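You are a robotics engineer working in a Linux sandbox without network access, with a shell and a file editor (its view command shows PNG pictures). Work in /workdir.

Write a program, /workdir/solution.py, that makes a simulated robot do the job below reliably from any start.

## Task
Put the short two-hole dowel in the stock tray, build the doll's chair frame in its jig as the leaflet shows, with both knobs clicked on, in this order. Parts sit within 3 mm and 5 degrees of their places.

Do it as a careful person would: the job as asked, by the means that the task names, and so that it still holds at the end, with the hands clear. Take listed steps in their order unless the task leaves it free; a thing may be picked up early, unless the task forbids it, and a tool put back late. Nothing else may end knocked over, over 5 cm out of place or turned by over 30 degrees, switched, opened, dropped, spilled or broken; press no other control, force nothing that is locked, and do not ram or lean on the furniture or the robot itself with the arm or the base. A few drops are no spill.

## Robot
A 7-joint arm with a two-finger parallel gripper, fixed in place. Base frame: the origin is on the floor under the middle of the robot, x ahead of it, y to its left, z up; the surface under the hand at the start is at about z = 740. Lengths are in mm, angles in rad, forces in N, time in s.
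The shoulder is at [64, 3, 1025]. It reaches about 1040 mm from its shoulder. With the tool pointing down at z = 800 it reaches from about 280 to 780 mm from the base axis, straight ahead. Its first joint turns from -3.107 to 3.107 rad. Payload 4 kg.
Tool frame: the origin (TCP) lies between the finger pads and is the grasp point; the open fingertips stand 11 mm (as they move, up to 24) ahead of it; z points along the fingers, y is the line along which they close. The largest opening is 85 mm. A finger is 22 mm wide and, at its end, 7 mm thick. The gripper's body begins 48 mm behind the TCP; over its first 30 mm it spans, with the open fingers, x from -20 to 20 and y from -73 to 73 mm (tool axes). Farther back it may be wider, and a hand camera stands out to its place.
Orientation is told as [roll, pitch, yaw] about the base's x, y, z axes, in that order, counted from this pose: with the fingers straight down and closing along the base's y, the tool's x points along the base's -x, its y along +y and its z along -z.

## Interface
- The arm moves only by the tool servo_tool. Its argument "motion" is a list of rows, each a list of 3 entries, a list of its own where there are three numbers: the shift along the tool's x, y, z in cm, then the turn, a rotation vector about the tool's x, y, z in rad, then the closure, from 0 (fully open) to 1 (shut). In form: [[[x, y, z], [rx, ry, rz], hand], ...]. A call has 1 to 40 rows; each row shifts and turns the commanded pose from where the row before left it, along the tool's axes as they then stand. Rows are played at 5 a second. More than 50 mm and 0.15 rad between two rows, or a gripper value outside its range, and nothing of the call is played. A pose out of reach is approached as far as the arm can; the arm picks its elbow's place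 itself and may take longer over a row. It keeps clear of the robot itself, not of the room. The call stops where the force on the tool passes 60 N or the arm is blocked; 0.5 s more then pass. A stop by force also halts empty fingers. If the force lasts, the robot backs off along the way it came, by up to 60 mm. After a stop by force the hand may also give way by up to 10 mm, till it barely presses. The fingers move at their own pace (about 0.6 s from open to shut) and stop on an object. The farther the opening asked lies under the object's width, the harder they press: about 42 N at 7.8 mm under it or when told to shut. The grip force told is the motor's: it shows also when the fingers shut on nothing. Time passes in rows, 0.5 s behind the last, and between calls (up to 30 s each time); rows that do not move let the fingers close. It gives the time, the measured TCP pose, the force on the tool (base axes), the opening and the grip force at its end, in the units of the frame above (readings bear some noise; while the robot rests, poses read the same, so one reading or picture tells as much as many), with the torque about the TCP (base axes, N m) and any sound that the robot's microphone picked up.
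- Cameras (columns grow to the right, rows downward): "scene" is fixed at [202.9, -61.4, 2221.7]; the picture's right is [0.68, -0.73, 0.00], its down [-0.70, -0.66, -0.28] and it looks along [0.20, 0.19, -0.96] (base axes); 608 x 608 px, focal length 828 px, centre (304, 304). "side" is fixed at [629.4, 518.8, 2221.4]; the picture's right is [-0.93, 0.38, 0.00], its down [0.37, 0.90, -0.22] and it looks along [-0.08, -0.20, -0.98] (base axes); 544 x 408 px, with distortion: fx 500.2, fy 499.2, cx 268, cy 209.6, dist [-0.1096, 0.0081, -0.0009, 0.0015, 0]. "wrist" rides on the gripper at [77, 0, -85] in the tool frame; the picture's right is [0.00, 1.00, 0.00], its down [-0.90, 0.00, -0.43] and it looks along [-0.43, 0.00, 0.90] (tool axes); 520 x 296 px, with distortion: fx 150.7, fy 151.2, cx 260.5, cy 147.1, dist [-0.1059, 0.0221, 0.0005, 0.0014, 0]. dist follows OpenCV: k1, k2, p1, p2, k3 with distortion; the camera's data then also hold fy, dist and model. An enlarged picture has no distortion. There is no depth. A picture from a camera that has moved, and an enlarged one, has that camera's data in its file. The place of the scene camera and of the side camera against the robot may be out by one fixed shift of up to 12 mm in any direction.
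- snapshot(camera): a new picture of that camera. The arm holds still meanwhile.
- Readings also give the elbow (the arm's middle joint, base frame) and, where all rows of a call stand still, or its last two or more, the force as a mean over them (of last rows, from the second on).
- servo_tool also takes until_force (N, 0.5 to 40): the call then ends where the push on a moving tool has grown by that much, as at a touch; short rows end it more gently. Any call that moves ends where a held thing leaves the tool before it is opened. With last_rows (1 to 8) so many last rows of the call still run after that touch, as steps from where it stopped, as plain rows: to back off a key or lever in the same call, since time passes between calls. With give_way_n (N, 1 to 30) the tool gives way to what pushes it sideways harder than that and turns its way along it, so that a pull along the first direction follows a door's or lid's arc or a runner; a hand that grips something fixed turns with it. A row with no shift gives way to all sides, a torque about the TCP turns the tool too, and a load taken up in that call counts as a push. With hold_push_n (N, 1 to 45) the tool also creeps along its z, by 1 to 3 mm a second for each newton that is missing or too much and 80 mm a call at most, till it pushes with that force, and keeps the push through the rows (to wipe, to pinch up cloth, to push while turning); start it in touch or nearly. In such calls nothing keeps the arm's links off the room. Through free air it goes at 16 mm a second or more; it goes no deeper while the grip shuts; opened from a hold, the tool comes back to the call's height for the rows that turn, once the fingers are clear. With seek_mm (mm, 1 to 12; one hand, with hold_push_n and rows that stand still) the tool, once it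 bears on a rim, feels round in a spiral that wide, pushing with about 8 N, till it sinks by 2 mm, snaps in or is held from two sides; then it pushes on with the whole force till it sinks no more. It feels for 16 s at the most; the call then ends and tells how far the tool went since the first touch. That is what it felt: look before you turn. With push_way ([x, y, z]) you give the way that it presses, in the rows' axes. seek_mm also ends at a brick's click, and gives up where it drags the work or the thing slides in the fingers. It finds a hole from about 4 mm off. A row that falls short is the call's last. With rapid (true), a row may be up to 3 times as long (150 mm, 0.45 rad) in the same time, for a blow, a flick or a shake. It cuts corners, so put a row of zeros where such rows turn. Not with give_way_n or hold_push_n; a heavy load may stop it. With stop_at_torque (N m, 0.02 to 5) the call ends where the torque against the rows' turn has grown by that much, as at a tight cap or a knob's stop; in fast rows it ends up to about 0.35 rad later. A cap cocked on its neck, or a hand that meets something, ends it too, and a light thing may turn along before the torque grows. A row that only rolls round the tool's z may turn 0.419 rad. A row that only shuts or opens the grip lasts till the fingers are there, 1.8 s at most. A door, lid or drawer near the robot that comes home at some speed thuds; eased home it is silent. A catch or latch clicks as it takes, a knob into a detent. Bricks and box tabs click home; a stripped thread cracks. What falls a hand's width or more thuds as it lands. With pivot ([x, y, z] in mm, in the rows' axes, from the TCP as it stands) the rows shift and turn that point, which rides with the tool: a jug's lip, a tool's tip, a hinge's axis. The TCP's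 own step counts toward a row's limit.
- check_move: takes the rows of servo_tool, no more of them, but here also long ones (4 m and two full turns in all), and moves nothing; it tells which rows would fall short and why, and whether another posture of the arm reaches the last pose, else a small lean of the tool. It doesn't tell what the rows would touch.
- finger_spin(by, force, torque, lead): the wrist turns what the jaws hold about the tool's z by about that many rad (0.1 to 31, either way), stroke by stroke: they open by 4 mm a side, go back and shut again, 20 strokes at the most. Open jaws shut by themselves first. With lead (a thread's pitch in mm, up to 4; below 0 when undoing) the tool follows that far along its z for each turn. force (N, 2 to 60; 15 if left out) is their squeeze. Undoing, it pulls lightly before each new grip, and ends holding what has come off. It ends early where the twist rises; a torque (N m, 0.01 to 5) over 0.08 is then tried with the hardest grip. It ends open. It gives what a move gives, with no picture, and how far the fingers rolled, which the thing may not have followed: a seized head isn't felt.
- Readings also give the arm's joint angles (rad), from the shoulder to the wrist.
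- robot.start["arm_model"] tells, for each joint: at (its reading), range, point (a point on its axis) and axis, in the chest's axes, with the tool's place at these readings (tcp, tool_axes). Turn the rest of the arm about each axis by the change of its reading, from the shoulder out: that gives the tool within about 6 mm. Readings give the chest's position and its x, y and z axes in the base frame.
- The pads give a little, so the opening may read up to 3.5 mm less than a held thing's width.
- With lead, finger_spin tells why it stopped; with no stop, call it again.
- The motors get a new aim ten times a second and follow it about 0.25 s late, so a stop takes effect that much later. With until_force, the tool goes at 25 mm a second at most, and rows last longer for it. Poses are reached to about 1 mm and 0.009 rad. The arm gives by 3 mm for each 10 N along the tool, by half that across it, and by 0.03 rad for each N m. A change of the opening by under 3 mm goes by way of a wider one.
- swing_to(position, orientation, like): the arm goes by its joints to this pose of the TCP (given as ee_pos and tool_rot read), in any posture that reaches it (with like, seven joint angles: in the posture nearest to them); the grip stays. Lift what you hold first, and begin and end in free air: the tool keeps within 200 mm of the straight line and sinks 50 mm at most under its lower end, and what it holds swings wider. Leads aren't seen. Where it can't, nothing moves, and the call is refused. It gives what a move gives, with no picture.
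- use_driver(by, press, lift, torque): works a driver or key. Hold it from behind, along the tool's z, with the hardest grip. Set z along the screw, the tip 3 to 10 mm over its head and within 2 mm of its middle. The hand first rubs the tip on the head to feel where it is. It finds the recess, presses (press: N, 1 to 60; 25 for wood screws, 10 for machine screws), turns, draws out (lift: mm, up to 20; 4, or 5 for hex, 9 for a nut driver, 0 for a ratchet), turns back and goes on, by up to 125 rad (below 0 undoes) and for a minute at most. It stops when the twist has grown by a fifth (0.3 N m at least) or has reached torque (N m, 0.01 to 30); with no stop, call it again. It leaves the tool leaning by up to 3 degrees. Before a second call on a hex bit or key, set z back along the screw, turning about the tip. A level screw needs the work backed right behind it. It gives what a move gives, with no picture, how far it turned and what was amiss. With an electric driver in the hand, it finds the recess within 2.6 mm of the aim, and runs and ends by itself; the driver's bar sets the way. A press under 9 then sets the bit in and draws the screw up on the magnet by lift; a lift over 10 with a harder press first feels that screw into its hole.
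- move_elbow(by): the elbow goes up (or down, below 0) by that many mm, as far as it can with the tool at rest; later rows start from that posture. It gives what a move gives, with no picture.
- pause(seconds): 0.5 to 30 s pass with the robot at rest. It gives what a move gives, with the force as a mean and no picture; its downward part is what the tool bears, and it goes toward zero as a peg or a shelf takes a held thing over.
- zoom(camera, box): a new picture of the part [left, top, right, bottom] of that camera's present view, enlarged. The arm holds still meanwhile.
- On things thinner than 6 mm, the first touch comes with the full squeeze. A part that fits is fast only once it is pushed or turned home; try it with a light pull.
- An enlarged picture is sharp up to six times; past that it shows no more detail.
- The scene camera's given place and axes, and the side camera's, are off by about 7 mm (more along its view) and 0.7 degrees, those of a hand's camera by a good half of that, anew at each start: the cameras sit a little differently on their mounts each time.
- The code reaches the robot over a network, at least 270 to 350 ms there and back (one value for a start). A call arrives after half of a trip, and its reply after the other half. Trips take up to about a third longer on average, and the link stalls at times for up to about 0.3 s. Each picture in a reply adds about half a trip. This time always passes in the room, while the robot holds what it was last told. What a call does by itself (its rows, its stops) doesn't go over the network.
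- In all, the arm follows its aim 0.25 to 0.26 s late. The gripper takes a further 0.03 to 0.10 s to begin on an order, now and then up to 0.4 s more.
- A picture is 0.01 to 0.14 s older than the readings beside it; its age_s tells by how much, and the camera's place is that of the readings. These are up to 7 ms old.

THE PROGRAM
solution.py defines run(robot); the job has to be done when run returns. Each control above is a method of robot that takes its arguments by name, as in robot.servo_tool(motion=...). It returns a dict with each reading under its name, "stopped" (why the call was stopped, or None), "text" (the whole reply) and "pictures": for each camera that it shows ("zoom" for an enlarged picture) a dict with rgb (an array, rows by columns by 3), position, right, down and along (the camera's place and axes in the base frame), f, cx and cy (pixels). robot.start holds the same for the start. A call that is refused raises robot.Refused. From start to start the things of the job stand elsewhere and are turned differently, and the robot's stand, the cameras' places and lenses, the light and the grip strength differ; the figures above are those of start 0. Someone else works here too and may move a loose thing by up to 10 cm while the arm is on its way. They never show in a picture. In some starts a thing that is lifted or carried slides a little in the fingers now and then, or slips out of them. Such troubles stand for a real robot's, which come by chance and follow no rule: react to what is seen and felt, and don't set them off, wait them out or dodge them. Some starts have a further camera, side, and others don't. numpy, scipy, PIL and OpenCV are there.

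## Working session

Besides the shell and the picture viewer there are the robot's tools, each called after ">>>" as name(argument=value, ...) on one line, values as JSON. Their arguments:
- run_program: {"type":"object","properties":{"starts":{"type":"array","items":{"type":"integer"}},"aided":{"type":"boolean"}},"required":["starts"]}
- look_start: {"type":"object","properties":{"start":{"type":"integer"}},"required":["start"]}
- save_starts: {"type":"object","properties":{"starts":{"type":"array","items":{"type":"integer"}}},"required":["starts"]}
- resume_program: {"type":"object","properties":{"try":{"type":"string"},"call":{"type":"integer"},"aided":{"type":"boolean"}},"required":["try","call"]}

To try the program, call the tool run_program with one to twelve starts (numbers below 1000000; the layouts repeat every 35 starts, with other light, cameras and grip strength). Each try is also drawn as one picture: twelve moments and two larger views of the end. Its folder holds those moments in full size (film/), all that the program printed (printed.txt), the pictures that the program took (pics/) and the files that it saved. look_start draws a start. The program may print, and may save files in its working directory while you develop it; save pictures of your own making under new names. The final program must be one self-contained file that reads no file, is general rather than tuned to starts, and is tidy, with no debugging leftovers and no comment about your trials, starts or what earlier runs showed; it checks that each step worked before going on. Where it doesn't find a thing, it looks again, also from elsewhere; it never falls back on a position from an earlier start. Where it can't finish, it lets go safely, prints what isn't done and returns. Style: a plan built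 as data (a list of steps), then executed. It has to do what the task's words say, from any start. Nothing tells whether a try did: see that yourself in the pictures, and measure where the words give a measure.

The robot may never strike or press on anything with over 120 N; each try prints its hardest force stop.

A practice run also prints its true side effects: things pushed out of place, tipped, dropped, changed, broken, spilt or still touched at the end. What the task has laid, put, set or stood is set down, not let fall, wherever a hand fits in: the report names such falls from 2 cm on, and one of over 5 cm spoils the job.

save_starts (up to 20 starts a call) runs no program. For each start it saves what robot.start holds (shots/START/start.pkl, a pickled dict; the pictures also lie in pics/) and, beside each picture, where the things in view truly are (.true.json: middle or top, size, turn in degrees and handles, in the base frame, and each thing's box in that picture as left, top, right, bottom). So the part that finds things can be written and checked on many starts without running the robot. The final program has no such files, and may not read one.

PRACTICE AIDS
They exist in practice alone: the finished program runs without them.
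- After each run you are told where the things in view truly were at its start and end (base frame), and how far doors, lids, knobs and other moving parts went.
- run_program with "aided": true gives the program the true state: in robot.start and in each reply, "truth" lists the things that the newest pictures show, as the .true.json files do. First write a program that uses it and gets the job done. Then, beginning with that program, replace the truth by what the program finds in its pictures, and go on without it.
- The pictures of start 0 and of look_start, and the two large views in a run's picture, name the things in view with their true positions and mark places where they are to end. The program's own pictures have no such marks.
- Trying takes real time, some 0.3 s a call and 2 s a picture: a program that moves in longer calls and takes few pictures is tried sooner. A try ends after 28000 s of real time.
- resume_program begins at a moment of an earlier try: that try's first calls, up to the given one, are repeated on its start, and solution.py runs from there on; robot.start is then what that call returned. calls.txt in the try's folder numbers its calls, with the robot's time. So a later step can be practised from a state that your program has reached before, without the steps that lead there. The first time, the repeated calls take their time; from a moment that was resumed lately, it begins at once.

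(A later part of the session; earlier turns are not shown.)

>>> run_program(starts=[21,22,23,24,25,26,27,28,30,31,32,34], aided=true)

```text
start 21: the program ran to its end; ended at 1071 s after 425 calls; force stops 0; side effects: none; picture: runs/028_start21/film.png
truly, at the start (base frame, mm): short two-hole dowel middle [635.0, -171.0, 753.0], turned 148.0 degrees; stock tray inside top [382.0, 176.0, 745.0], turned -48.0 degrees; knobbed rod middle [700.0, -11.0, 758.0], turned 45.0 degrees; four-hole rail middle [662.0, -45.0, 765.0], turned -45.0 degrees; frame bead middle [277.0, 380.0, 751.0], turned -7.0 degrees; frame bead middle [354.0, 357.0, 751.0], turned 176.0 degrees; corded sleeve middle [383.0, 409.0, 774.0], turned -162.0 degrees; knobbed rod middle [736.0, 25.0, 758.0], turned 45.0 degrees; four-hole rail middle [764.0, 149.0, 753.0], turned 154.0 degrees; frame bead middle [244.0, 446.0, 751.0], turned -91.0 degrees; frame bead middle [573.0, 337.0, 751.0], turned -46.0 degrees; corded sleeve middle [610.0, 298.0, 774.0], turned -21.0 degrees; end knob middle [518.0, 161.0, 752.0], turned -30.0 degrees; end knob middle [199.0, 373.0, 752.0], turned -35.0 degrees; stock tray middle [382.0, 176.0, 755.0], turned -48.0 degrees
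truly, at the end (base frame, mm): short two-hole dowel middle [383.0, 176.0, 758.0], turned 132.0 degrees; stock tray inside top [382.0, 176.0, 745.0], turned -48.0 degrees; knobbed rod middle [468.0, 310.0, 847.0], turned 90.0 degrees; four-hole rail middle [530.0, 248.0, 785.0], turned 135.0 degrees; frame bead middle [467.0, 310.0, 808.0], turned -47.0 degrees; frame bead middle [468.0, 310.0, 898.0], turned -174.0 degrees; corded sleeve middle [467.0, 310.0, 853.0], turned -172.0 degrees; knobbed rod middle [593.0, 186.0, 847.0], turned 68.0 degrees; four-hole rail middle [530.0, 248.0, 922.0], turned 135.0 degrees; frame bead middle [593.0, 186.0, 808.0], turned -121.0 degrees; frame bead middle [593.0, 185.0, 898.0], turned -46.0 degrees; corded sleeve middle [593.0, 185.0, 853.0], turned -31.0 degrees; end knob middle [468.0, 310.0, 948.0], turned -7.0 degrees; end knob middle [593.0, 186.0, 948.0], turned -165.0 degrees; stock tray middle [382.0, 176.0, 755.0], turned -48.0 degrees; long dowel rest middle [696.0, -11.0, 748.0], turned -45.0 degrees
thread the upper rail on by its inner holes: the rail did not come between the fingers
t 1070.6 calls 425 pics 108

start 22: the program ran to its end; ended at 1140 s after 429 calls; force stops 0; side effects: none; picture: runs/028_start22/film.png
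truly, at the start (base frame, mm): short two-hole dowel middle [606.0, 19.0, 765.0], turned -51.0 degrees; stock tray inside top [262.0, 262.0, 745.0], turned -45.0 degrees; knobbed rod middle [691.0, 84.0, 758.0], turned 38.0 degrees; four-hole rail middle [650.0, 54.0, 765.0], turned -51.0 degrees; frame bead middle [512.0, 404.0, 751.0], turned 131.0 degrees; frame bead middle [346.0, 286.0, 751.0], turned 101.0 degrees; corded sleeve middle [296.0, 370.0, 774.0], turned -141.0 degrees; knobbed rod middle [731.0, 115.0, 758.0], turned 38.0 degrees; four-hole rail middle [769.0, 149.0, 765.0], turned -51.0 degrees; frame bead middle [362.0, 560.0, 751.0], turned 136.0 degrees; frame bead middle [114.0, 543.0, 751.0], turned 100.0 degrees; corded sleeve middle [259.0, 568.0, 774.0], turned -74.0 degrees; end knob middle [294.0, 504.0, 752.0], turned 78.0 degrees; end knob middle [264.0, 406.0, 752.0], turned -91.0 degrees; long dowel rest middle [688.0, 84.0, 748.0], turned -51.0 degrees; stock tray middle [262.0, 262.0, 755.0], turned -45.0 degrees
truly, at the end (base frame, mm): short two-hole dowel middle [263.0, 262.0, 758.0], turned -45.0 degrees; stock tray inside top [262.0, 262.0, 745.0], turned -45.0 degrees; knobbed rod middle [397.0, 381.0, 847.0], turned -29.0 degrees; four-hole rail middle [460.0, 319.0, 922.0], turned -45.0 degrees; frame bead middle [397.0, 381.0, 808.0], turned 151.0 degrees; frame bead middle [398.0, 381.0, 898.0], turned 99.0 degrees; corded sleeve middle [398.0, 381.0, 853.0], turned -141.0 degrees; knobbed rod middle [521.0, 256.0, 847.0], turned -63.0 degrees; four-hole rail middle [459.0, 318.0, 785.0], turned -45.0 degrees; frame bead middle [521.0, 256.0, 808.0], turned 116.0 degrees; frame bead middle [522.0, 256.0, 898.0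], turned 50.0 degrees; corded sleeve middle [521.0, 256.0, 853.0], turned -123.0 degrees; end knob middle [521.0, 256.0, 948.0], turned 38.0 degrees; end knob middle [397.0, 381.0, 948.0], turned -140.0 degrees; stock tray middle [262.0, 262.0, 755.0], turned -45.0 degrees; long dowel rest middle [688.0, 85.0, 748.0], turned -51.0 degrees
click the second knob on: the knob did not come between the fingers
t 1139.5 calls 428 pics 108

start 23: the program ran to its end; ended at 1050 s after 403 calls; force stops 0; side effects: none; picture: runs/028_start23/film.png
truly, at the start (base frame, mm): short two-hole dowel middle [400.0, -485.0, 765.0], turned -85.0 degrees; stock tray inside top [300.0, -58.0, 745.0], turned 98.0 degrees; knobbed rod middle [507.0, -478.0, 758.0], turned 5.0 degrees; four-hole rail middle [456.0, -480.0, 765.0], turned -85.0 degrees; frame bead middle [534.0, 106.0, 751.0], turned -109.0 degrees; frame bead middle [620.0, 5.0, 751.0], turned 140.0 degrees; corded sleeve middle [324.0, 158.0, 774.0], turned -61.0 degrees; knobbed rod middle [558.0, -473.0, 758.0], turned 5.0 degrees; four-hole rail middle [648.0, -533.0, 753.0], turned -96.0 degrees; frame bead middle [395.0, 266.0, 751.0], turned -104.0 degrees; frame bead middle [581.0, -57.0, 751.0], turned 143.0 degrees; corded sleeve middle [564.0, 37.0, 774.0], turned 151.0 degrees; end knob middle [408.0, -61.0, 752.0], turned -32.0 degrees; end knob middle [490.0, 252.0, 752.0], turned 35.0 degrees; long dowel rest middle [504.0, -476.0, 748.0], turned -85.0 degrees; stock tray middle [300.0, -58.0, 755.0], turned 98.0 degrees
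truly, at the end (base frame, mm): short two-hole dowel middle [300.0, -58.0, 758.0], turned 97.0 degrees; stock tray inside top [300.0, -58.0, 745.0], turned 98.0 degrees; knobbed rod middle [499.0, -62.0, 847.0], turned 45.0 degrees; four-hole rail middle [500.0, -150.0, 785.0], turned -90.0 degrees; frame bead middle [499.0, -62.0, 808.0], turned -148.0 degrees; frame bead middle [500.0, -238.0, 898.0], turned 121.0 degrees; corded sleeve middle [500.0, -62.0, 853.0], turned -131.0 degrees; knobbed rod middle [500.0, -238.0, 847.0], turned 22.0 degrees; four-hole rail middle [500.0, -151.0, 922.0], turned -90.0 degrees; frame bead middle [500.0, -238.0, 808.0], turned -174.0 degrees; frame bead middle [499.0, -62.0, 898.0], turned 162.0 degrees; corded sleeve middle [499.0, -238.0, 853.0], turned 131.0 degrees; end knob middle [499.0, -62.0, 948.0], turned -52.0 degrees; end knob middle [500.0, -238.0, 948.0], turned -25.0 degrees; stock tray middle [300.0, -58.0, 755.0], turned 98.0 degrees; long dowel rest middle [504.0, -476.0, 748.0], turned -85.0 degrees
t 1049.5 calls 402 pics 101

start 24: the program ran to its end; ended at 1103 s after 424 calls; force stops 0; side effects: none; picture: runs/028_start24/film.png
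truly, at the start (base frame, mm): short two-hole dowel middle [635.0, -77.0, 765.0], turned -70.0 degrees; stock tray inside top [347.0, 243.0, 745.0], turned 140.0 degrees; knobbed rod middle [736.0, -43.0, 758.0], turned 20.0 degrees; four-hole rail middle [687.0, -58.0, 765.0], turned -70.0 degrees; frame bead middle [511.0, 589.0, 751.0], turned -101.0 degrees; frame bead middle [333.0, 533.0, 751.0], turned 175.0 degrees; corded sleeve middle [400.0, 437.0, 774.0], turned 133.0 degrees; knobbed rod middle [784.0, -25.0, 758.0], turned 20.0 degrees; four-hole rail middle [831.0, -5.0, 765.0], turned -70.0 degrees; frame bead middle [467.0, 268.0, 751.0], turned -2.0 degrees; frame bead middle [149.0, 546.0, 751.0], turned 23.0 degrees; corded sleeve middle [450.0, 511.0, 774.0], turned 86.0 degrees; end knob middle [494.0, 453.0, 752.0], turned -133.0 degrees; end knob middle [302.0, 455.0, 752.0], turned -175.0 degrees; long dowel rest middle [733.0, -41.0, 748.0], turned -70.0 degrees
truly, at the end (base frame, mm): short two-hole dowel middle [348.0, 241.0, 758.0], turned -40.0 degrees; stock tray inside top [347.0, 243.0, 745.0], turned 140.0 degrees; knobbed rod middle [503.0, 345.0, 847.0], turned 84.0 degrees; four-hole rail middle [566.0, 283.0, 785.0], turned -45.0 degrees; frame bead middle [628.0, 221.0, 808.0], turned -111.0 degrees; frame bead middle [628.0, 221.0, 898.0], turned 114.0 degrees; corded sleeve middle [628.0, 221.0, 853.0], turned 112.0 degrees; knobbed rod middle [628.0, 221.0, 847.0], turned -28.0 degrees; four-hole rail middle [566.0, 284.0, 922.0], turned -45.0 degrees; frame bead middle [503.0, 345.0, 808.0], turned 29.0 degrees; frame bead middle [504.0, 345.0, 898.0], turned -28.0 degrees; corded sleeve middle [504.0, 345.0,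 853.0], turned 56.0 degrees; end knob middle [503.0, 346.0, 948.0], turned -143.0 degrees; end knob middle [628.0, 221.0, 948.0], turned -165.0 degrees; stock tray middle [347.0, 243.0, 755.0], turned 140.0 degrees; chair frame leaflet middle [779.0, 341.0, 873.0], turned -43.0 degrees
thread the second orange bead on: the orange bead did not come between the fingers
t 1102.4 calls 424 pics 108

start 25: the program ran to its end; ended at 1117 s after 442 calls; force stops 0; side effects: none; picture: runs/028_start25/film.png
truly, at the start (base frame, mm): short two-hole dowel middle [487.0, 22.0, 753.0], turned -52.0 degrees; stock tray inside top [297.0, 297.0, 745.0], turned -45.0 degrees; knobbed rod middle [648.0, 60.0, 758.0], turned 40.0 degrees; four-hole rail middle [607.0, 29.0, 765.0], turned -50.0 degrees; frame bead middle [365.0, 445.0, 751.0], turned 175.0 degrees; frame bead middle [301.0, 525.0, 751.0], turned -78.0 degrees; corded sleeve middle [543.0, 397.0, 774.0], turned 33.0 degrees; knobbed rod middle [686.0, 93.0, 758.0], turned 40.0 degrees; four-hole rail middle [713.0, 294.0, 753.0], turned -55.0 degrees; frame bead middle [85.0, 621.0, 751.0], turned -14.0 degrees; frame bead middle [496.0, 519.0, 751.0], turned 2.0 degrees; corded sleeve middle [214.0, 604.0, 774.0], turned -47.0 degrees; end knob middle [592.0, 457.0, 752.0], turned -51.0 degrees; end knob middle [386.0, 500.0, 752.0], turned 4.0 degrees; stock tray middle [297.0, 297.0, 755.0], turned -45.0 degrees; long dowel rest middle [644.0, 61.0, 748.0], turned -50.0 degrees
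truly, at the end (base frame, mm): short two-hole dowel middle [299.0, 297.0, 758.0], turned -45.0 degrees; stock tray inside top [297.0, 297.0, 745.0], turned -45.0 degrees; knobbed rod middle [433.0, 416.0, 847.0], turned 102.0 degrees; four-hole rail middle [495.0, 354.0, 785.0], turned 135.0 degrees; frame bead middle [433.0, 416.0, 808.0], turned 174.0 degrees; frame bead middle [557.0, 291.0, 898.0], turned -108.0 degrees; corded sleeve middle [432.0, 415.0, 853.0], turned 63.0 degrees; knobbed rod middle [557.0, 291.0, 847.0], turned 98.0 degrees; four-hole rail middle [495.0, 354.0, 922.0], turned -45.0 degrees; frame bead middle [557.0, 291.0, 808.0], turned -154.0 degrees; frame bead middle [433.0, 416.0, 898.0], turned 23.0 degrees; corded sleeve middle [557.0, 292.0, 853.0], turned -107.0 degrees; end knob middle [557.0, 291.0, 948.0], turned -80.0 degrees; end knob middle [433.0, 416.0, 948.0], turned -6.0 degrees; stock tray middle [297.0, 297.0, 755.0], turned -45.0 degrees; long dowel rest middle [645.0, 62.0, 748.0], turned -49.0 degrees
t 1116.0 calls 441 pics 114

start 26: the program ran to its end; ended at 1368 s after 499 calls; force stops 0; side effects: none; picture: runs/028_start26/film.png
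truly, at the start (base frame, mm): short two-hole dowel middle [654.0, -40.0, 753.0], turned 152.0 degrees; stock tray inside top [297.0, 297.0, 745.0], turned -45.0 degrees; knobbed rod middle [691.0, 121.0, 758.0], turned 45.0 degrees; four-hole rail middle [653.0, 86.0, 765.0], turned -45.0 degrees; frame bead middle [312.0, 454.0, 751.0], turned 67.0 degrees; frame bead middle [188.0, 616.0, 751.0], turned 19.0 degrees; corded sleeve middle [458.0, 648.0, 774.0], turned 44.0 degrees; knobbed rod middle [727.0, 157.0, 758.0], turned 45.0 degrees; four-hole rail middle [846.0, 246.0, 753.0], turned 136.0 degrees; frame bead middle [278.0, 654.0, 751.0], turned 150.0 degrees; frame bead middle [422.0, 312.0, 751.0], turned -45.0 degrees; corded sleeve middle [447.0, 506.0, 774.0], turned 25.0 degrees; end knob middle [281.0, 507.0, 752.0], turned 150.0 degrees; end knob middle [219.0, 476.0, 752.0], turned 154.0 degrees
truly, at the end (base frame, mm): short two-hole dowel middle [300.0, 296.0, 758.0], turned 135.0 degrees; stock tray inside top [297.0, 297.0, 745.0], turned -45.0 degrees; knobbed rod middle [433.0, 415.0, 847.0], turned 91.0 degrees; four-hole rail middle [495.0, 353.0, 922.0], turned 135.0 degrees; frame bead middle [432.0, 415.0, 808.0], turned 67.0 degrees; frame bead middle [557.0, 291.0, 898.0], turned -31.0 degrees; corded sleeve middle [557.0, 291.0, 853.0], turned -13.0 degrees; knobbed rod middle [558.0, 292.0, 847.0], turned 68.0 degrees; four-hole rail middle [495.0, 353.0, 785.0], turned -45.0 degrees; frame bead middle [558.0, 292.0, 808.0], turned 81.0 degrees; frame bead middle [433.0, 415.0, 898.0], turned -35.0 degrees; corded sleeve middle [433.0, 415.0, 853.0], turned 15.0 degrees; end knob middle [558.0, 292.0, 948.0], turned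 128.0 degrees; end knob middle [433.0, 415.0, 948.0], turned 136.0 degrees; stock tray middle [297.0, 297.0, 755.0], turned -45.0 degrees; long dowel rest middle [688.0, 122.0, 748.0], turned -45.0 degrees
thread the lower rail on by its inner holes: a swing was stopped: the held thing left the tool; the commanded pose is now the measured one
thread the lower rail on by its inner holes: the rail had to be moved first
thread the upper rail on by its inner holes: the rail had to be moved first
t 1367.1 calls 495 pics 119

start 27: the program ran to its end; ended at 1174 s after 451 calls; force stops 0; side effects: none; picture: runs/028_start27/film.png
truly, at the start (base frame, mm): short two-hole dowel middle [689.0, -30.0, 765.0], turned -28.0 degrees; stock tray inside top [421.0, 229.0, 745.0], turned -49.0 degrees; knobbed rod middle [742.0, 63.0, 758.0], turned 61.0 degrees; four-hole rail middle [716.0, 20.0, 765.0], turned -28.0 degrees; frame bead middle [268.0, 396.0, 751.0], turned 116.0 degrees; frame bead middle [344.0, 567.0, 751.0], turned 15.0 degrees; corded sleeve middle [552.0, 475.0, 774.0], turned -100.0 degrees; knobbed rod middle [767.0, 108.0, 758.0], turned 61.0 degrees; four-hole rail middle [900.0, 144.0, 753.0], turned -45.0 degrees; frame bead middle [466.0, 437.0, 751.0], turned -59.0 degrees; frame bead middle [428.0, 390.0, 751.0], turned 164.0 degrees; corded sleeve middle [288.0, 467.0, 774.0], turned 101.0 degrees; end knob middle [563.0, 529.0, 752.0], turned -23.0 degrees; end knob middle [382.0, 618.0, 752.0], turned 115.0 degrees; stock tray middle [421.0, 229.0, 755.0], turned -49.0 degrees
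truly, at the end (base frame, mm): short two-hole dowel middle [423.0, 228.0, 758.0], turned -49.0 degrees; stock tray inside top [421.0, 229.0, 745.0], turned -49.0 degrees; knobbed rod middle [539.0, 380.0, 847.0], turned 68.0 degrees; four-hole rail middle [601.0, 318.0, 785.0], turned -45.0 degrees; frame bead middle [539.0, 380.0, 808.0], turned 97.0 degrees; frame bead middle [663.0, 255.0, 898.0], turned -45.0 degrees; corded sleeve middle [539.0, 380.0, 853.0], turned -110.0 degrees; knobbed rod middle [663.0, 255.0, 847.0], turned 44.0 degrees; four-hole rail middle [601.0, 318.0, 922.0], turned 135.0 degrees; frame bead middle [663.0, 256.0, 808.0], turned -49.0 degrees; frame bead middle [539.0, 380.0, 898.0], turned -176.0 degrees; corded sleeve middle [663.0, 255.0, 853.0], turned 31.0 degrees; end knob middle [663.0, 255.0, 948.0], turned -74.0 degrees; end knob middle [539.0, 380.0, 948.0], turned 85.0 degrees; stock tray middle [421.0, 229.0, 755.0], turned -49.0 degrees; long dowel rest middle [739.0, 62.0, 748.0], turned -28.0 degrees
thread the upper rail on by its inner holes: the rail did not come between the fingers
thread the upper rail on by its inner holes: the rail had to be moved first
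t 1172.9 calls 450 pics 113

start 28: the program ran to its end; ended at 1031 s after 410 calls; force stops 0; side effects: none; picture: runs/028_start28/film.png
truly, at the start (base frame, mm): short two-hole dowel middle [664.0, 78.0, 765.0], turned -49.0 degrees; stock tray inside top [370.0, 268.0, 745.0], turned 140.0 degrees; knobbed rod middle [746.0, 146.0, 758.0], turned 41.0 degrees; four-hole rail middle [706.0, 115.0, 765.0], turned -49.0 degrees; frame bead middle [404.0, 394.0, 751.0], turned 34.0 degrees; frame bead middle [310.0, 685.0, 751.0], turned 23.0 degrees; corded sleeve middle [302.0, 601.0, 774.0], turned 37.0 degrees; knobbed rod middle [784.0, 180.0, 758.0], turned 41.0 degrees; four-hole rail middle [629.0, 397.0, 753.0], turned -53.0 degrees; frame bead middle [275.0, 518.0, 751.0], turned 153.0 degrees; frame bead middle [497.0, 267.0, 751.0], turned 78.0 degrees; corded sleeve middle [437.0, 325.0, 774.0], turned -22.0 degrees; end knob middle [358.0, 446.0, 752.0], turned -57.0 degrees; end knob middle [437.0, 522.0, 752.0], turned -91.0 degrees; stock tray middle [370.0, 268.0, 755.0], turned 140.0 degrees; long dowel rest middle [742.0, 147.0, 748.0], turned -49.0 degrees
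truly, at the end (base frame, mm): short two-hole dowel middle [372.0, 266.0, 758.0], turned -39.0 degrees; stock tray inside top [370.0, 268.0, 745.0], turned 141.0 degrees; knobbed rod middle [503.0, 416.0, 847.0], turned 67.0 degrees; four-hole rail middle [565.0, 354.0, 785.0], turned -45.0 degrees; frame bead middle [503.0, 417.0, 808.0], turned 44.0 degrees; frame bead middle [628.0, 292.0, 898.0], turned -17.0 degrees; corded sleeve middle [627.0, 291.0, 853.0], turned -2.0 degrees; knobbed rod middle [628.0, 292.0, 847.0], turned 45.0 degrees; four-hole rail middle [566.0, 354.0, 922.0], turned -45.0 degrees; frame bead middle [627.0, 292.0, 808.0], turned 114.0 degrees; frame bead middle [503.0, 417.0, 898.0], turned 139.0 degrees; corded sleeve middle [503.0, 417.0, 853.0], turned -41.0 degrees; end knob middle [628.0, 292.0, 948.0], turned -27.0 degrees; end knob middle [503.0, 416.0, 948.0], turned -111.0 degrees; stock tray middle [370.0, 268.0, 755.0], turned 141.0 degrees; long dowel rest middle [742.0, 146.0, 748.0], turned -48.0 degrees
t 1030.7 calls 410 pics 101

start 30: the program ran to its end; ended at 1418 s after 542 calls; force stops 0; side effects: none; picture: runs/028_start30/film.png
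truly, at the start (base frame, mm): short two-hole dowel middle [606.0, -59.0, 753.0], turned 106.0 degrees; stock tray inside top [368.0, 226.0, 745.0], turned -45.0 degrees; knobbed rod middle [762.0, -29.0, 758.0], turned 25.0 degrees; four-hole rail middle [715.0, -48.0, 765.0], turned -65.0 degrees; frame bead middle [296.0, 504.0, 751.0], turned -132.0 degrees; frame bead middle [640.0, 368.0, 751.0], turned 122.0 degrees; corded sleeve middle [564.0, 156.0, 774.0], turned -143.0 degrees; knobbed rod middle [808.0, -7.0, 758.0], turned 25.0 degrees; four-hole rail middle [853.0, 17.0, 765.0], turned -65.0 degrees; frame bead middle [539.0, 459.0, 751.0], turned -145.0 degrees; frame bead middle [437.0, 331.0, 751.0], turned 137.0 degrees; corded sleeve middle [504.0, 538.0, 774.0], turned -65.0 degrees; end knob middle [464.0, 435.0, 752.0], turned 135.0 degrees; end knob middle [305.0, 607.0, 752.0], turned -100.0 degrees; stock tray middle [368.0, 226.0, 755.0], turned -45.0 degrees; chair frame leaflet middle [770.0, 480.0, 873.0], turned -49.0 degrees
truly, at the end (base frame, mm): short two-hole dowel middle [369.0, 227.0, 758.0], turned 135.0 degrees; stock tray inside top [368.0, 226.0, 745.0], turned -45.0 degrees; knobbed rod middle [504.0, 345.0, 847.0], turned 91.0 degrees; four-hole rail middle [566.0, 283.0, 785.0], turned -45.0 degrees; frame bead middle [504.0, 345.0, 808.0], turned 142.0 degrees; frame bead middle [628.0, 220.0, 898.0], turned 102.0 degrees; corded sleeve middle [504.0, 345.0, 853.0], turned -133.0 degrees; knobbed rod middle [628.0, 221.0, 847.0], turned -68.0 degrees; four-hole rail middle [566.0, 283.0, 922.0], turned -45.0 degrees; frame bead middle [628.0, 220.0, 808.0], turned -165.0 degrees; frame bead middle [503.0, 345.0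, 898.0], turned 157.0 degrees; corded sleeve middle [628.0, 221.0, 853.0], turned -95.0 degrees; end knob middle [504.0, 345.0, 948.0], turned 143.0 degrees; end knob middle [628.0, 221.0, 948.0], turned 147.0 degrees; stock tray middle [368.0, 226.0, 755.0], turned -45.0 degrees; long dowel rest middle [759.0, -27.0, 748.0], turned -65.0 degrees
stand the first rod in the jig: the rod cannot be made out in the fingers
stand the first rod in the jig: the rod cannot be made out in the fingers
stand the second rod in the jig: the rod cannot be made out in the fingers
stand the second rod in the jig: the rod cannot be made out in the fingers
thread the first orange bead on: a swing was stopped: the held thing left the tool; the commanded pose is now the measured one
thread the first orange bead on: a move fell short
click the second knob on: the knob was not where it had been
t 1417.2 calls 541 pics 135

start 31: the program ran to its end; ended at 980 s after 397 calls; force stops 0; side effects: none; picture: runs/028_start31/film.png
truly, at the start (base frame, mm): short two-hole dowel middle [681.0, -24.0, 765.0], turned -34.0 degrees; stock tray inside top [386.0, 283.0, 745.0], turned 143.0 degrees; knobbed rod middle [743.0, 63.0, 758.0], turned 55.0 degrees; four-hole rail middle [712.0, 23.0, 765.0], turned -34.0 degrees; frame bead middle [539.0, 508.0, 751.0], turned 56.0 degrees; frame bead middle [346.0, 517.0, 751.0], turned 34.0 degrees; corded sleeve middle [653.0, 463.0, 774.0], turned -114.0 degrees; knobbed rod middle [772.0, 105.0, 758.0], turned 55.0 degrees; four-hole rail middle [799.0, 149.0, 765.0], turned -34.0 degrees; frame bead middle [407.0, 431.0, 751.0], turned -136.0 degrees; frame bead middle [566.0, 247.0, 751.0], turned -172.0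 degrees; corded sleeve middle [276.0, 642.0, 774.0], turned 42.0 degrees; end knob middle [222.0, 422.0, 752.0], turned 89.0 degrees; end knob middle [502.0, 633.0, 752.0], turned 134.0 degrees; stock tray middle [386.0, 283.0, 755.0], turned 143.0 degrees
truly, at the end (base frame, mm): short two-hole dowel middle [387.0, 281.0, 758.0], turned -37.0 degrees; stock tray inside top [386.0, 283.0, 745.0], turned 143.0 degrees; knobbed rod middle [504.0, 416.0, 847.0], turned -15.0 degrees; four-hole rail middle [566.0, 354.0, 922.0], turned -45.0 degrees; frame bead middle [504.0, 416.0, 808.0], turned 57.0 degrees; frame bead middle [628.0, 292.0, 898.0], turned -6.0 degrees; corded sleeve middle [629.0, 291.0, 853.0], turned -134.0 degrees; knobbed rod middle [628.0, 291.0, 847.0], turned 82.0 degrees; four-hole rail middle [566.0, 353.0, 785.0], turned -45.0 degrees; frame bead middle [628.0, 291.0, 808.0], turned -126.0 degrees; frame bead middle [504.0, 416.0, 898.0], turned -163.0 degrees; corded sleeve middle [504.0, 416.0, 853.0], turned 22.0 degrees; end knob middle [504.0, 416.0, 948.0], turned 39.0 degrees; end knob middle [628.0, 291.0, 948.0], turned 73.0 degrees; stock tray middle [386.0, 283.0, 755.0], turned 143.0 degrees; long dowel rest middle [739.0, 62.0, 748.0], turned -34.0 degrees
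t 979.3 calls 396 pics 101

start 32: the program ran to its end; ended at 1227 s after 456 calls; force stops 0; side effects: none; picture: runs/028_start32/film.png
truly, at the start (base frame, mm): short two-hole dowel middle [580.0, 118.0, 765.0], turned -63.0 degrees; stock tray inside top [203.0, 367.0, 745.0], turned -54.0 degrees; knobbed rod middle [677.0, 163.0, 758.0], turned 26.0 degrees; four-hole rail middle [630.0, 143.0, 765.0], turned -63.0 degrees; frame bead middle [377.0, 569.0, 751.0], turned -30.0 degrees; frame bead middle [297.0, 445.0, 751.0], turned -16.0 degrees; corded sleeve middle [269.0, 766.0, 774.0], turned 134.0 degrees; knobbed rod middle [722.0, 186.0, 758.0], turned 26.0 degrees; four-hole rail middle [858.0, 182.0, 753.0], turned 107.0 degrees; frame bead middle [346.0, 716.0, 751.0], turned 48.0 degrees; frame bead middle [566.0, 426.0, 751.0], turned -138.0 degrees; corded sleeve middle [276.0, 498.0, 774.0], turned 124.0 degrees; end knob middle [324.0, 541.0, 752.0], turned 126.0 degrees; end knob middle [263.0, 618.0, 752.0], turned 42.0 degrees; long dowel rest middle [673.0, 164.0, 748.0], turned -63.0 degrees; stock tray middle [203.0, 367.0, 755.0], turned -54.0 degrees
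truly, at the end (base frame, mm): short two-hole dowel middle [205.0, 365.0, 758.0], turned -55.0 degrees; stock tray inside top [203.0, 367.0, 745.0], turned -54.0 degrees; knobbed rod middle [398.0, 451.0, 847.0], turned 99.0 degrees; four-hole rail middle [460.0, 389.0, 785.0], turned -45.0 degrees; frame bead middle [398.0, 451.0, 808.0], turned -60.0 degrees; frame bead middle [522.0, 327.0, 898.0], turned -37.0 degrees; corded sleeve middle [523.0, 326.0, 853.0], turned 137.0 degrees; knobbed rod middle [522.0, 327.0, 847.0], turned 94.0 degrees; four-hole rail middle [460.0, 389.0, 922.0], turned 135.0 degrees; frame bead middle [523.0, 327.0, 808.0], turned -53.0 degrees; frame bead middle [398.0, 451.0, 898.0], turned -121.0 degrees; corded sleeve middle [398.0, 452.0, 853.0], turned 124.0 degrees; end knob middle [398.0, 451.0, 948.0], turned 156.0 degrees; end knob middle [522.0, 327.0, 948.0], turned 22.0 degrees; stock tray middle [203.0, 367.0, 755.0], turned -54.0 degrees; long dowel rest middle [674.0, 165.0, 748.0], turned -63.0 degrees
thread the second green bead on: the green bead did not come between the fingers
thread the upper rail on by its inner holes: the rail had to be moved first
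t 1226.7 calls 452 pics 114

start 34: the program ran to its end; ended at 1075 s after 413 calls; force stops 0; side effects: none; picture: runs/028_start34/film.png
truly, at the start (base frame, mm): short two-hole dowel middle [589.0, -117.0, 765.0], turned -39.0 degrees; stock tray inside top [505.0, 420.0, 745.0], turned 140.0 degrees; knobbed rod middle [659.0, -36.0, 758.0], turned 50.0 degrees; four-hole rail middle [625.0, -74.0, 765.0], turned -39.0 degrees; frame bead middle [143.0, 549.0, 751.0], turned -138.0 degrees; frame bead middle [207.0, 582.0, 751.0], turned -180.0 degrees; corded sleeve middle [324.0, 303.0, 774.0], turned 118.0 degrees; knobbed rod middle [691.0, 3.0, 758.0], turned 50.0 degrees; four-hole rail middle [771.0, 167.0, 753.0], turned 125.0 degrees; frame bead middle [258.0, 286.0, 751.0], turned 155.0 degrees; frame bead middle [121.0, 408.0, 751.0], turned 110.0 degrees; corded sleeve middle [356.0, 341.0, 774.0], turned 129.0 degrees; end knob middle [243.0, 364.0, 752.0], turned 69.0 degrees; end knob middle [375.0, 279.0, 752.0], turned 47.0 degrees; stock tray middle [505.0, 420.0, 755.0], turned 140.0 degrees; chair frame leaflet middle [748.0, 442.0, 873.0], turned -40.0 degrees
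truly, at the end (base frame, mm): short two-hole dowel middle [506.0, 420.0, 758.0], turned -40.0 degrees; stock tray inside top [505.0, 420.0, 745.0], turned 140.0 degrees; knobbed rod middle [433.0, 345.0, 847.0], turned 97.0 degrees; four-hole rail middle [495.0, 283.0, 785.0], turned 135.0 degrees; frame bead middle [558.0, 221.0, 808.0], turned -168.0 degrees; frame bead middle [558.0, 221.0, 898.0], turned 140.0 degrees; corded sleeve middle [558.0, 221.0, 853.0], turned 68.0 degrees; knobbed rod middle [558.0, 221.0, 847.0], turned -45.0 degrees; four-hole rail middle [495.0, 283.0, 922.0], turned 135.0 degrees; frame bead middle [433.0, 345.0, 808.0], turned 177.0 degrees; frame bead middle [434.0, 345.0, 898.0], turned 40.0 degrees; corded sleeve middle [433.0, 345.0, 853.0], turned 130.0 degrees; end knob middle [558.0, 221.0, 948.0], turned -1.0 degrees; end knob middle [433.0, 345.0, 948.0], turned 37.0 degrees; stock tray middle [505.0, 420.0, 755.0], turned 140.0 degrees; long dowel rest middle [655.0, -37.0, 748.0], turned -39.0 degrees
t 1074.6 calls 412 pics 103
```

```bash
cd /workdir
cat dev/lg.sh; grep -n "fit_held\|! \|< travel Hold" runs/028_start30/log.txt | cut -c1-200 | head -50
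```

```text
# usage: lg.sh run from to (call numbers)
awk -v a=$2 -v b=$3 '{n=substr($2,2)+0; if(n>=a&&n<=b)print}' /workdir/runs/$1/log.txt | sed -e 's/ *{"joints allow.*//' -e 's/: the force on the tool changed.*/ TOUCH/' -e 's/servo_tool/sv/' -e "s/'until_force'/uf/" | grep -v '< travel *$' | grep -v 'search_for  tray$' | tr -s ' ' | cut -c1-${4:-190}
75: 125.3 #38             < travel Hold(lean 90 roll 0 p[-22.   0.  14.] tilt 0 yroll 0 cost 4.7 q[-0.1  0.8  0.   1.4 -0.   1.  -1.1]) 
100: 144.8 #49           < travel Hold(lean 90 roll -0 p[-22.3   0.   13.9] tilt 0 yroll -0 cost 2.6 q[ 0.6  0.5  0.   2.  -0.   0.7 -1.4]) 
116: 149.8 #54             > fit_held [] rail or dowel Pose([368.7 226.5 800.2] ax[ 70.6 -70.8  -0.2])
117: 149.8 #54             < fit_held Fit([368.9 226.7 800.2] ax[ 70.8 -70.6  -0. ] sup 1.00 n130) 
155: 184.7 #66             < travel Hold(lean 85 roll 0 p[-10.    0.   18.4] tilt 21 yroll -20 cost 3.2 q[-0.1  1.1  0.   0.8 -0.3  1.1 -0.9]) 
180: 213.3 #78           < travel Hold(lean 85 roll -0 p[-10.3   0.   18.6] tilt 85 yroll 0 cost 0.2 q[ 0.9  0.9  0.   1.8 -1.5 -1.4  0.5]) 
188: 217.1 #82             > fit_held [, ] rod Pose([625.9 221.4 885.3] ax[  0.   -0.5 100. ])
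189: 217.1 #82             < fit_held Fit([625.4 221.6 886.9] ax[-12.8   4.5  99.1] sup 0.30 n197) 
190: 217.1 #82           ! measure_load the rod cannot be made out in the fingers
191: 217.1 #82         ! enter the rod cannot be made out in the fingers
192: 217.1 #82       ! fit_in the rod cannot be made out in the fingers
193: 217.1 #82     ! attempt the rod cannot be made out in the fingers
201: 224.6 #84           < travel Hold(lean 85 roll -0 p[-10.3   0.   18.6] tilt 85 yroll 0 cost 0.2 q[ 0.9  0.9  0.   1.8 -1.5 -1.4  0.5]) 
209: 228.4 #88             > fit_held [, ] rod Pose([629.6 218.9 884.7] ax[  0.2   0.1 100. ])
210: 228.4 #88             < fit_held Fit([628.1 219.7 886.2] ax[-10.5   3.8  99.4] sup 0.29 n208) 
211: 228.4 #88           ! measure_load the rod cannot be made out in the fingers
212: 228.4 #88         ! enter the rod cannot be made out in the fingers
213: 228.4 #88       ! fit_in the rod cannot be made out in the fingers
214: 228.4 #88     ! attempt the rod cannot be made out in the fingers
224: 250.4 #92             < travel Hold(lean 85 roll -0 p[-10.3   0.   18.6] tilt 5 yroll -0 cost 3.1 q[1.3 0.8 0.  1.4 0.  1.1 0.3]) cpu 5
269: 303.2 #109            < travel Hold(lean 85 roll 0 p[-10.    0.   20.4] tilt 7 yroll 0 cost 2.6 q[1.3 0.8 0.  1.4 0.  1.1 0.3]) 
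294: 338.4 #122          < travel Hold(lean 85 roll -0 p[-9.2  0.  20.5] tilt 85 yroll 0 cost 0.2 q[ 0.9  0.9  0.   1.8 -1.5 -1.4  0.5]) cpu 4
302: 342.1 #126            > fit_held [, ] rod Pose([629.5 219.2 885.8] ax[  0.2   0.1 100. ])
303: 342.1 #126            < fit_held Fit([629.8 219.4 885.9] ax[ -0.2   0.5 100. ] sup 0.91 n240) 
339: 380.4 #139            < travel Hold(lean 85 roll 0 p[-10.    0.   20.4] tilt 11 yroll -10 cost 4.1 q[-0.1  1.1  0.   0.7 -0.2  1.2 -0.9]) 
364: 415.7 #152          < travel Hold(lean 85 roll -0 p[-9.8  0.  19.7] tilt 85 yroll -0 cost 0.3 q[ 0.   0.8  0.   1.9  1.6 -1.5 -0.5]) cpu 4
372: 419.8 #156            > fit_held [, ] rod Pose([503.  345.2 886. ] ax[  0.5   0.3 100. ])
373: 419.8 #156            < fit_held Fit([503.  343.4 882.4] ax[  0.4 -15.   98.9] sup 0.40 n227) 
374: 419.8 #156          ! measure_load the rod cannot be made out in the fingers
375: 419.8 #156        ! enter the rod cannot be made out in the fingers
376: 419.8 #156      ! fit_in the rod cannot be made out in the fingers
377: 419.8 #156    ! attempt the rod cannot be made out in the fingers
385: 427.7 #158          < travel Hold(lean 85 roll -0 p[-9.8  0.  19.7] tilt 85 yroll -0 cost 0.3 q[ 0.   0.8  0.   1.9  1.6 -1.5 -0.5]) 
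393: 431.6 #162            > fit_held [, ] rod Pose([504.6 344.8 885.2] ax[ -0.1   0.1 100. ])
394: 431.6 #162            < fit_held Fit([504.6 343.2 883.1] ax[ -0.4 -14.8  98.9] sup 0.36 n232) 
395: 431.6 #162          ! measure_load the rod cannot be made out in the fingers
396: 431.6 #162        ! enter the rod cannot be made out in the fingers
397: 431.6 #162      ! fit_in the rod cannot be made out in the fingers
398: 431.6 #162    ! attempt the rod cannot be made out in the fingers
408: 450.4 #166            < travel Hold(lean 85 roll -0 p[-9.8  0.  19.7] tilt 5 yroll -0 cost 3.1 q[1.3 0.8 0.  1.4 0.  1.1 0.3]) 
451: 501.8 #183            < travel Hold(lean 85 roll 0 p[-10.    0.   20.4] tilt 7 yroll 0 cost 2.5 q[1.3 0.8 0.  1.4 0.  1.1 0.3]) 
475: 537.7 #195          < travel Hold(lean 85 roll -0 p[-10.6   0.   19.8] tilt 85 yroll 0 cost 0.3 q[ 0.   0.8  0.   1.9  1.6 -1.5 -0.5]) cpu 10
483: 541.5 #199            > fit_held [, ] rod Pose([501.8 347.5 886. ] ax[ -0.2  -0.3 100. ])
484: 541.5 #199            < fit_held Fit([501.5 347.6 886.3] ax[  0.   -0.8 100. ] sup 1.00 n226) 
526: 611.2 #214            < travel Hold(lean 98 roll 16 p[ 0.   0.  19.5] tilt 21 yroll 20 cost 4.8 q[-0.5  0.9 -0.5  1.2  0.1  0.9  2.2]) 
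550: 632.3 #225          < travel Hold(lean 98 roll 16 p[ 1.  0. 19.] tilt 18 yroll 16 cost 1.1 q[ 0.4  0.5  0.   1.3 -0.3  1.1  2.1]) 
559: 635.5 #230            > fit_held [, , ] rail Pose([545.3 262.8 979.9] ax[-70.3  71.1  -0. ])
560: 635.5 #230            < fit_held Fit([545.  262.2 980.1] ax[-70.4  71.    0.4] sup 0.96 n539) 
602: 686.7 #247            < travel Hold(lean 53 roll 0 p[-4.5  0.  17.5] tilt 53 yroll -0 cost 2.9 q[ 0.7  0.8  0.   1.8  1.8 -1.  -0.6]) 
625: 706.1 #258          ! travel a swing was stopped: the held thing left the tool; the commanded pose is now the measured one
```

```bash
cd /workdir && python dev/stats.py 027 028 2>&1 | tail -40
```

```text
028_start23 #47 refused
028_start24 #206 ! the orange bead did not come between the fingers
028_start25 #74 refused; #113 rod probes 6; #385 rail probes 2
028_start26 #140 ! a swing was stopped: the held thing left the tool; the comma; #164 set_aside; #180 ! the rail had to be moved first; #206 rail sink touches 2; #344 green bead slid [ 1.1 -2.8  3.2] ang 0 sup 0.91; #394 set_aside; #395 refused; #395 refused; #411 refused; #411 refused; #415 ! the rail had to be moved first
028_start27 #76 refused; #339 ! the rail did not come between the fingers; #350 set_aside; #369 ! the rail had to be moved first
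028_start28 #157 rail sink touches 3; #321 green bead slid [ 0.4 -0.4  2. ] ang 3 sup 0.91
028_start30 #82 rod slid [-0.5  0.2  1.6] ang 8 sup 0.30; #82 ! the rod cannot be made out in the fingers; #88 rod slid [-1.5  0.8  1.5] ang 6 sup 0.29; #88 ! the rod cannot be made out in the fingers; #88 set_aside; #156 rod slid [ 0.  -1.8 -3.6] ang 9 sup 0.40; #156 ! the rod cannot be made out in the fingers; #162 rod slid [ 0.  -1.6 -2.1] ang 9 sup 0.36; #162 ! the rod cannot be made out in the fingers; #162 set_aside; #258 ! a swing was stopped: the held thing left the tool; the comma; #261 refused; #406 green bead slid [0.  0.5 1. ] ang 4 sup 0.93; #490 knob slid [-2.3  1.2  0.5] ang 0 sup 0.96; #517 ! the knob was not where it had been
028_start31 #106 refused
028_start32 #74 refused; #111 rod slid [ 0.4 -0.3 -3.8] ang 3 sup 0.88; #172 orange bead slid [-2.3  0.5  3.4] ang 2 sup 1.00; #316 ! the green bead did not come between the fingers; #335 green bead slid [ 1.7 -1.8  2.7] ang 1 sup 0.88; #357 set_aside; #371 refused; #371 refused; #371 refused; #374 ! the rail had to be moved first
028_start34 #74 refused; #112 rod slid [-0.5  2.8  0.1] ang 1 sup 1.00; #120 rod probes 2; #209 orange bead slid [-0.7  0.6  2.1] ang 5 sup 0.91; #268 sleeve slid [ 1.2 -0.3 -2.5] ang 2 sup 0.98
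confirm  dowel        n14  med 1.00 dmed 0.4 dmax 0.8 low 0.92(34#41) 1.00(25#40) 1.00(18#40) 1.00(28#43)
confirm  green bead   n29  med 1.00 dmed 0.3 dmax 0.8 low 0.99(32#298) 0.99(28#310) 1.00(31#272) 1.00(19#310)
confirm  knob         n31  med 1.00 dmed 0.4 dmax 1.1 low 0.00(18#355) 0.06(30#504) 1.00(22#361) 1.00(21#407)
confirm  orange bead  n30  med 1.00 dmed 0.5 dmax 0.9 low 0.96(24#162) 0.96(24#212) 1.00(25#221) 1.00(18#159)
confirm  rail         n35  med 1.00 dmed 0.4 dmax 1.5 low 0.89(32#351) 0.91(26#158) 0.98(18#327) 0.99(26#388)
confirm  rod          n30  med 0.99 dmed 1.2 dmax 2.1 low 0.93(34#98) 0.96(23#98) 0.97(19#70) 0.97(31#98)
confirm  sleeve       n28  med 1.00 dmed 0.4 dmax 0.9 low 1.00(28#255) 1.00(22#249) 1.00(34#257) 1.00(21#250)
confirm  tray         n14  med 1.00 dmed 1.4 dmax 2.1 low 0.75(25#50) 0.77(22#53) 0.85(18#51) 0.93(34#51)
grip     dowel        n14  med 0.99 dmed 0.3 dmax 0.5 low 0.96(32#44) 0.96(18#44) 0.98(23#45) 0.98(27#45)
grip     green bead   n29  med 0.94 dmed 0.3 dmax 1.2 low 0.05(32#302) 0.78(18#304) 0.84(23#280) 0.84(31#276)
grip     knob         n29  med 0.99 dmed 0.2 dmax 0.9 low 0.13(22#390) 0.81(32#437) 0.91(21#411) 0.94(19#393)
grip     orange bead  n30  med 0.99 dmed 0.3 dmax 1.8 low 0.00(19#202) 0.09(24#194) 0.91(24#216) 0.96(32#165)
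grip     rail         n34  med 1.00 dmed 0.3 dmax 4.5 low 0.30(21#338) 0.89(26#392) 0.96(31#134) 0.97(26#162)
grip     rod          n30  med 0.99 dmed 0.2 dmax 0.6 low 0.90(34#102) 0.93(23#102) 0.94(21#102) 0.95(18#100)
grip     sleeve       n28  med 1.00 dmed 0.4 dmax 0.7 low 0.98(25#281) 0.99(23#252) 1.00(28#259) 1.00(21#254)
held     green bead   n28  med 0.92 dmed 0.4 dmax 4.4 low 0.79(32#282) 0.81(23#287) 0.84(25#344) 0.86(23#315)
held     knob         n28  med 0.96 dmed 0.3 dmax 2.6 low 0.81(31#365) 0.87(32#444) 0.89(23#395) 0.90(21#394)
held     orange bead  n28  med 0.94 dmed 0.4 dmax 4.1 low 0.86(31#202) 0.88(23#202) 0.88(22#204) 0.89(26#229)
held     rail         n29  med 0.95 dmed 0.6 dmax 2.0 low 0.80(24#364) 0.90(30#463) 0.91(26#436) 0.92(24#143)
held     rail or dowel n14  med 1.00 dmed 0.2 dmax 0.3 low 0.98(18#53) 1.00(34#53) 1.00(22#55) 1.00(26#54)
held     rod          n39  med 0.97 dmed 0.3 dmax 4.0 low 0.29(30#88) 0.30(30#82) 0.36(30#162) 0.40(30#156)
held     sleeve       n28  med 0.95 dmed 0.6 dmax 4.5 low 0.88(26#316) 0.88(18#256) 0.89(25#288) 0.90(32#227)
inspect  green bead   n28  med 0.98 dmed 0.6 dmax 1.0 low 0.93(34#306) 0.94(19#302) 0.94(28#330) 0.95(22#324)
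inspect  knob         n29  med 1.00 dmed 0.6 dmax 1.4 low 0.49(19#408) 0.94(24#399) 1.00(31#373) 1.00(26#471)
inspect  orange bead  n28  med 1.00 dmed 0.6 dmax 1.5 low 0.91(27#207) 0.96(26#270) 0.98(28#221) 0.98(34#189)
inspect  rail         n28  med 1.00 dmed 0.6 dmax 1.1 low 0.80(32#403) 0.82(31#349) 0.82(18#350) 0.83(26#446)
inspect  rail or dowel n14  med 1.00 dmed 1.0 dmax 1.7 low 1.00(34#63) 1.00(23#64) 1.00(19#65) 1.00(21#63)
inspect  rod          n28  med 0.85 dmed 0.5 dmax 0.9 low 0.76(32#90) 0.76(19#99) 0.77(34#92) 0.81(23#92)
inspect  sleeve       n28  med 0.98 dmed 0.7 dmax 1.6 low 0.84(32#263) 0.85(28#248) 0.85(27#234) 0.88(31#264)
tip                   n238 med 0.77 dmed 0.4 dmax 1.0 low 0.63(#91) 0.63(#124) 0.63(#131) 0.64(#100)
```

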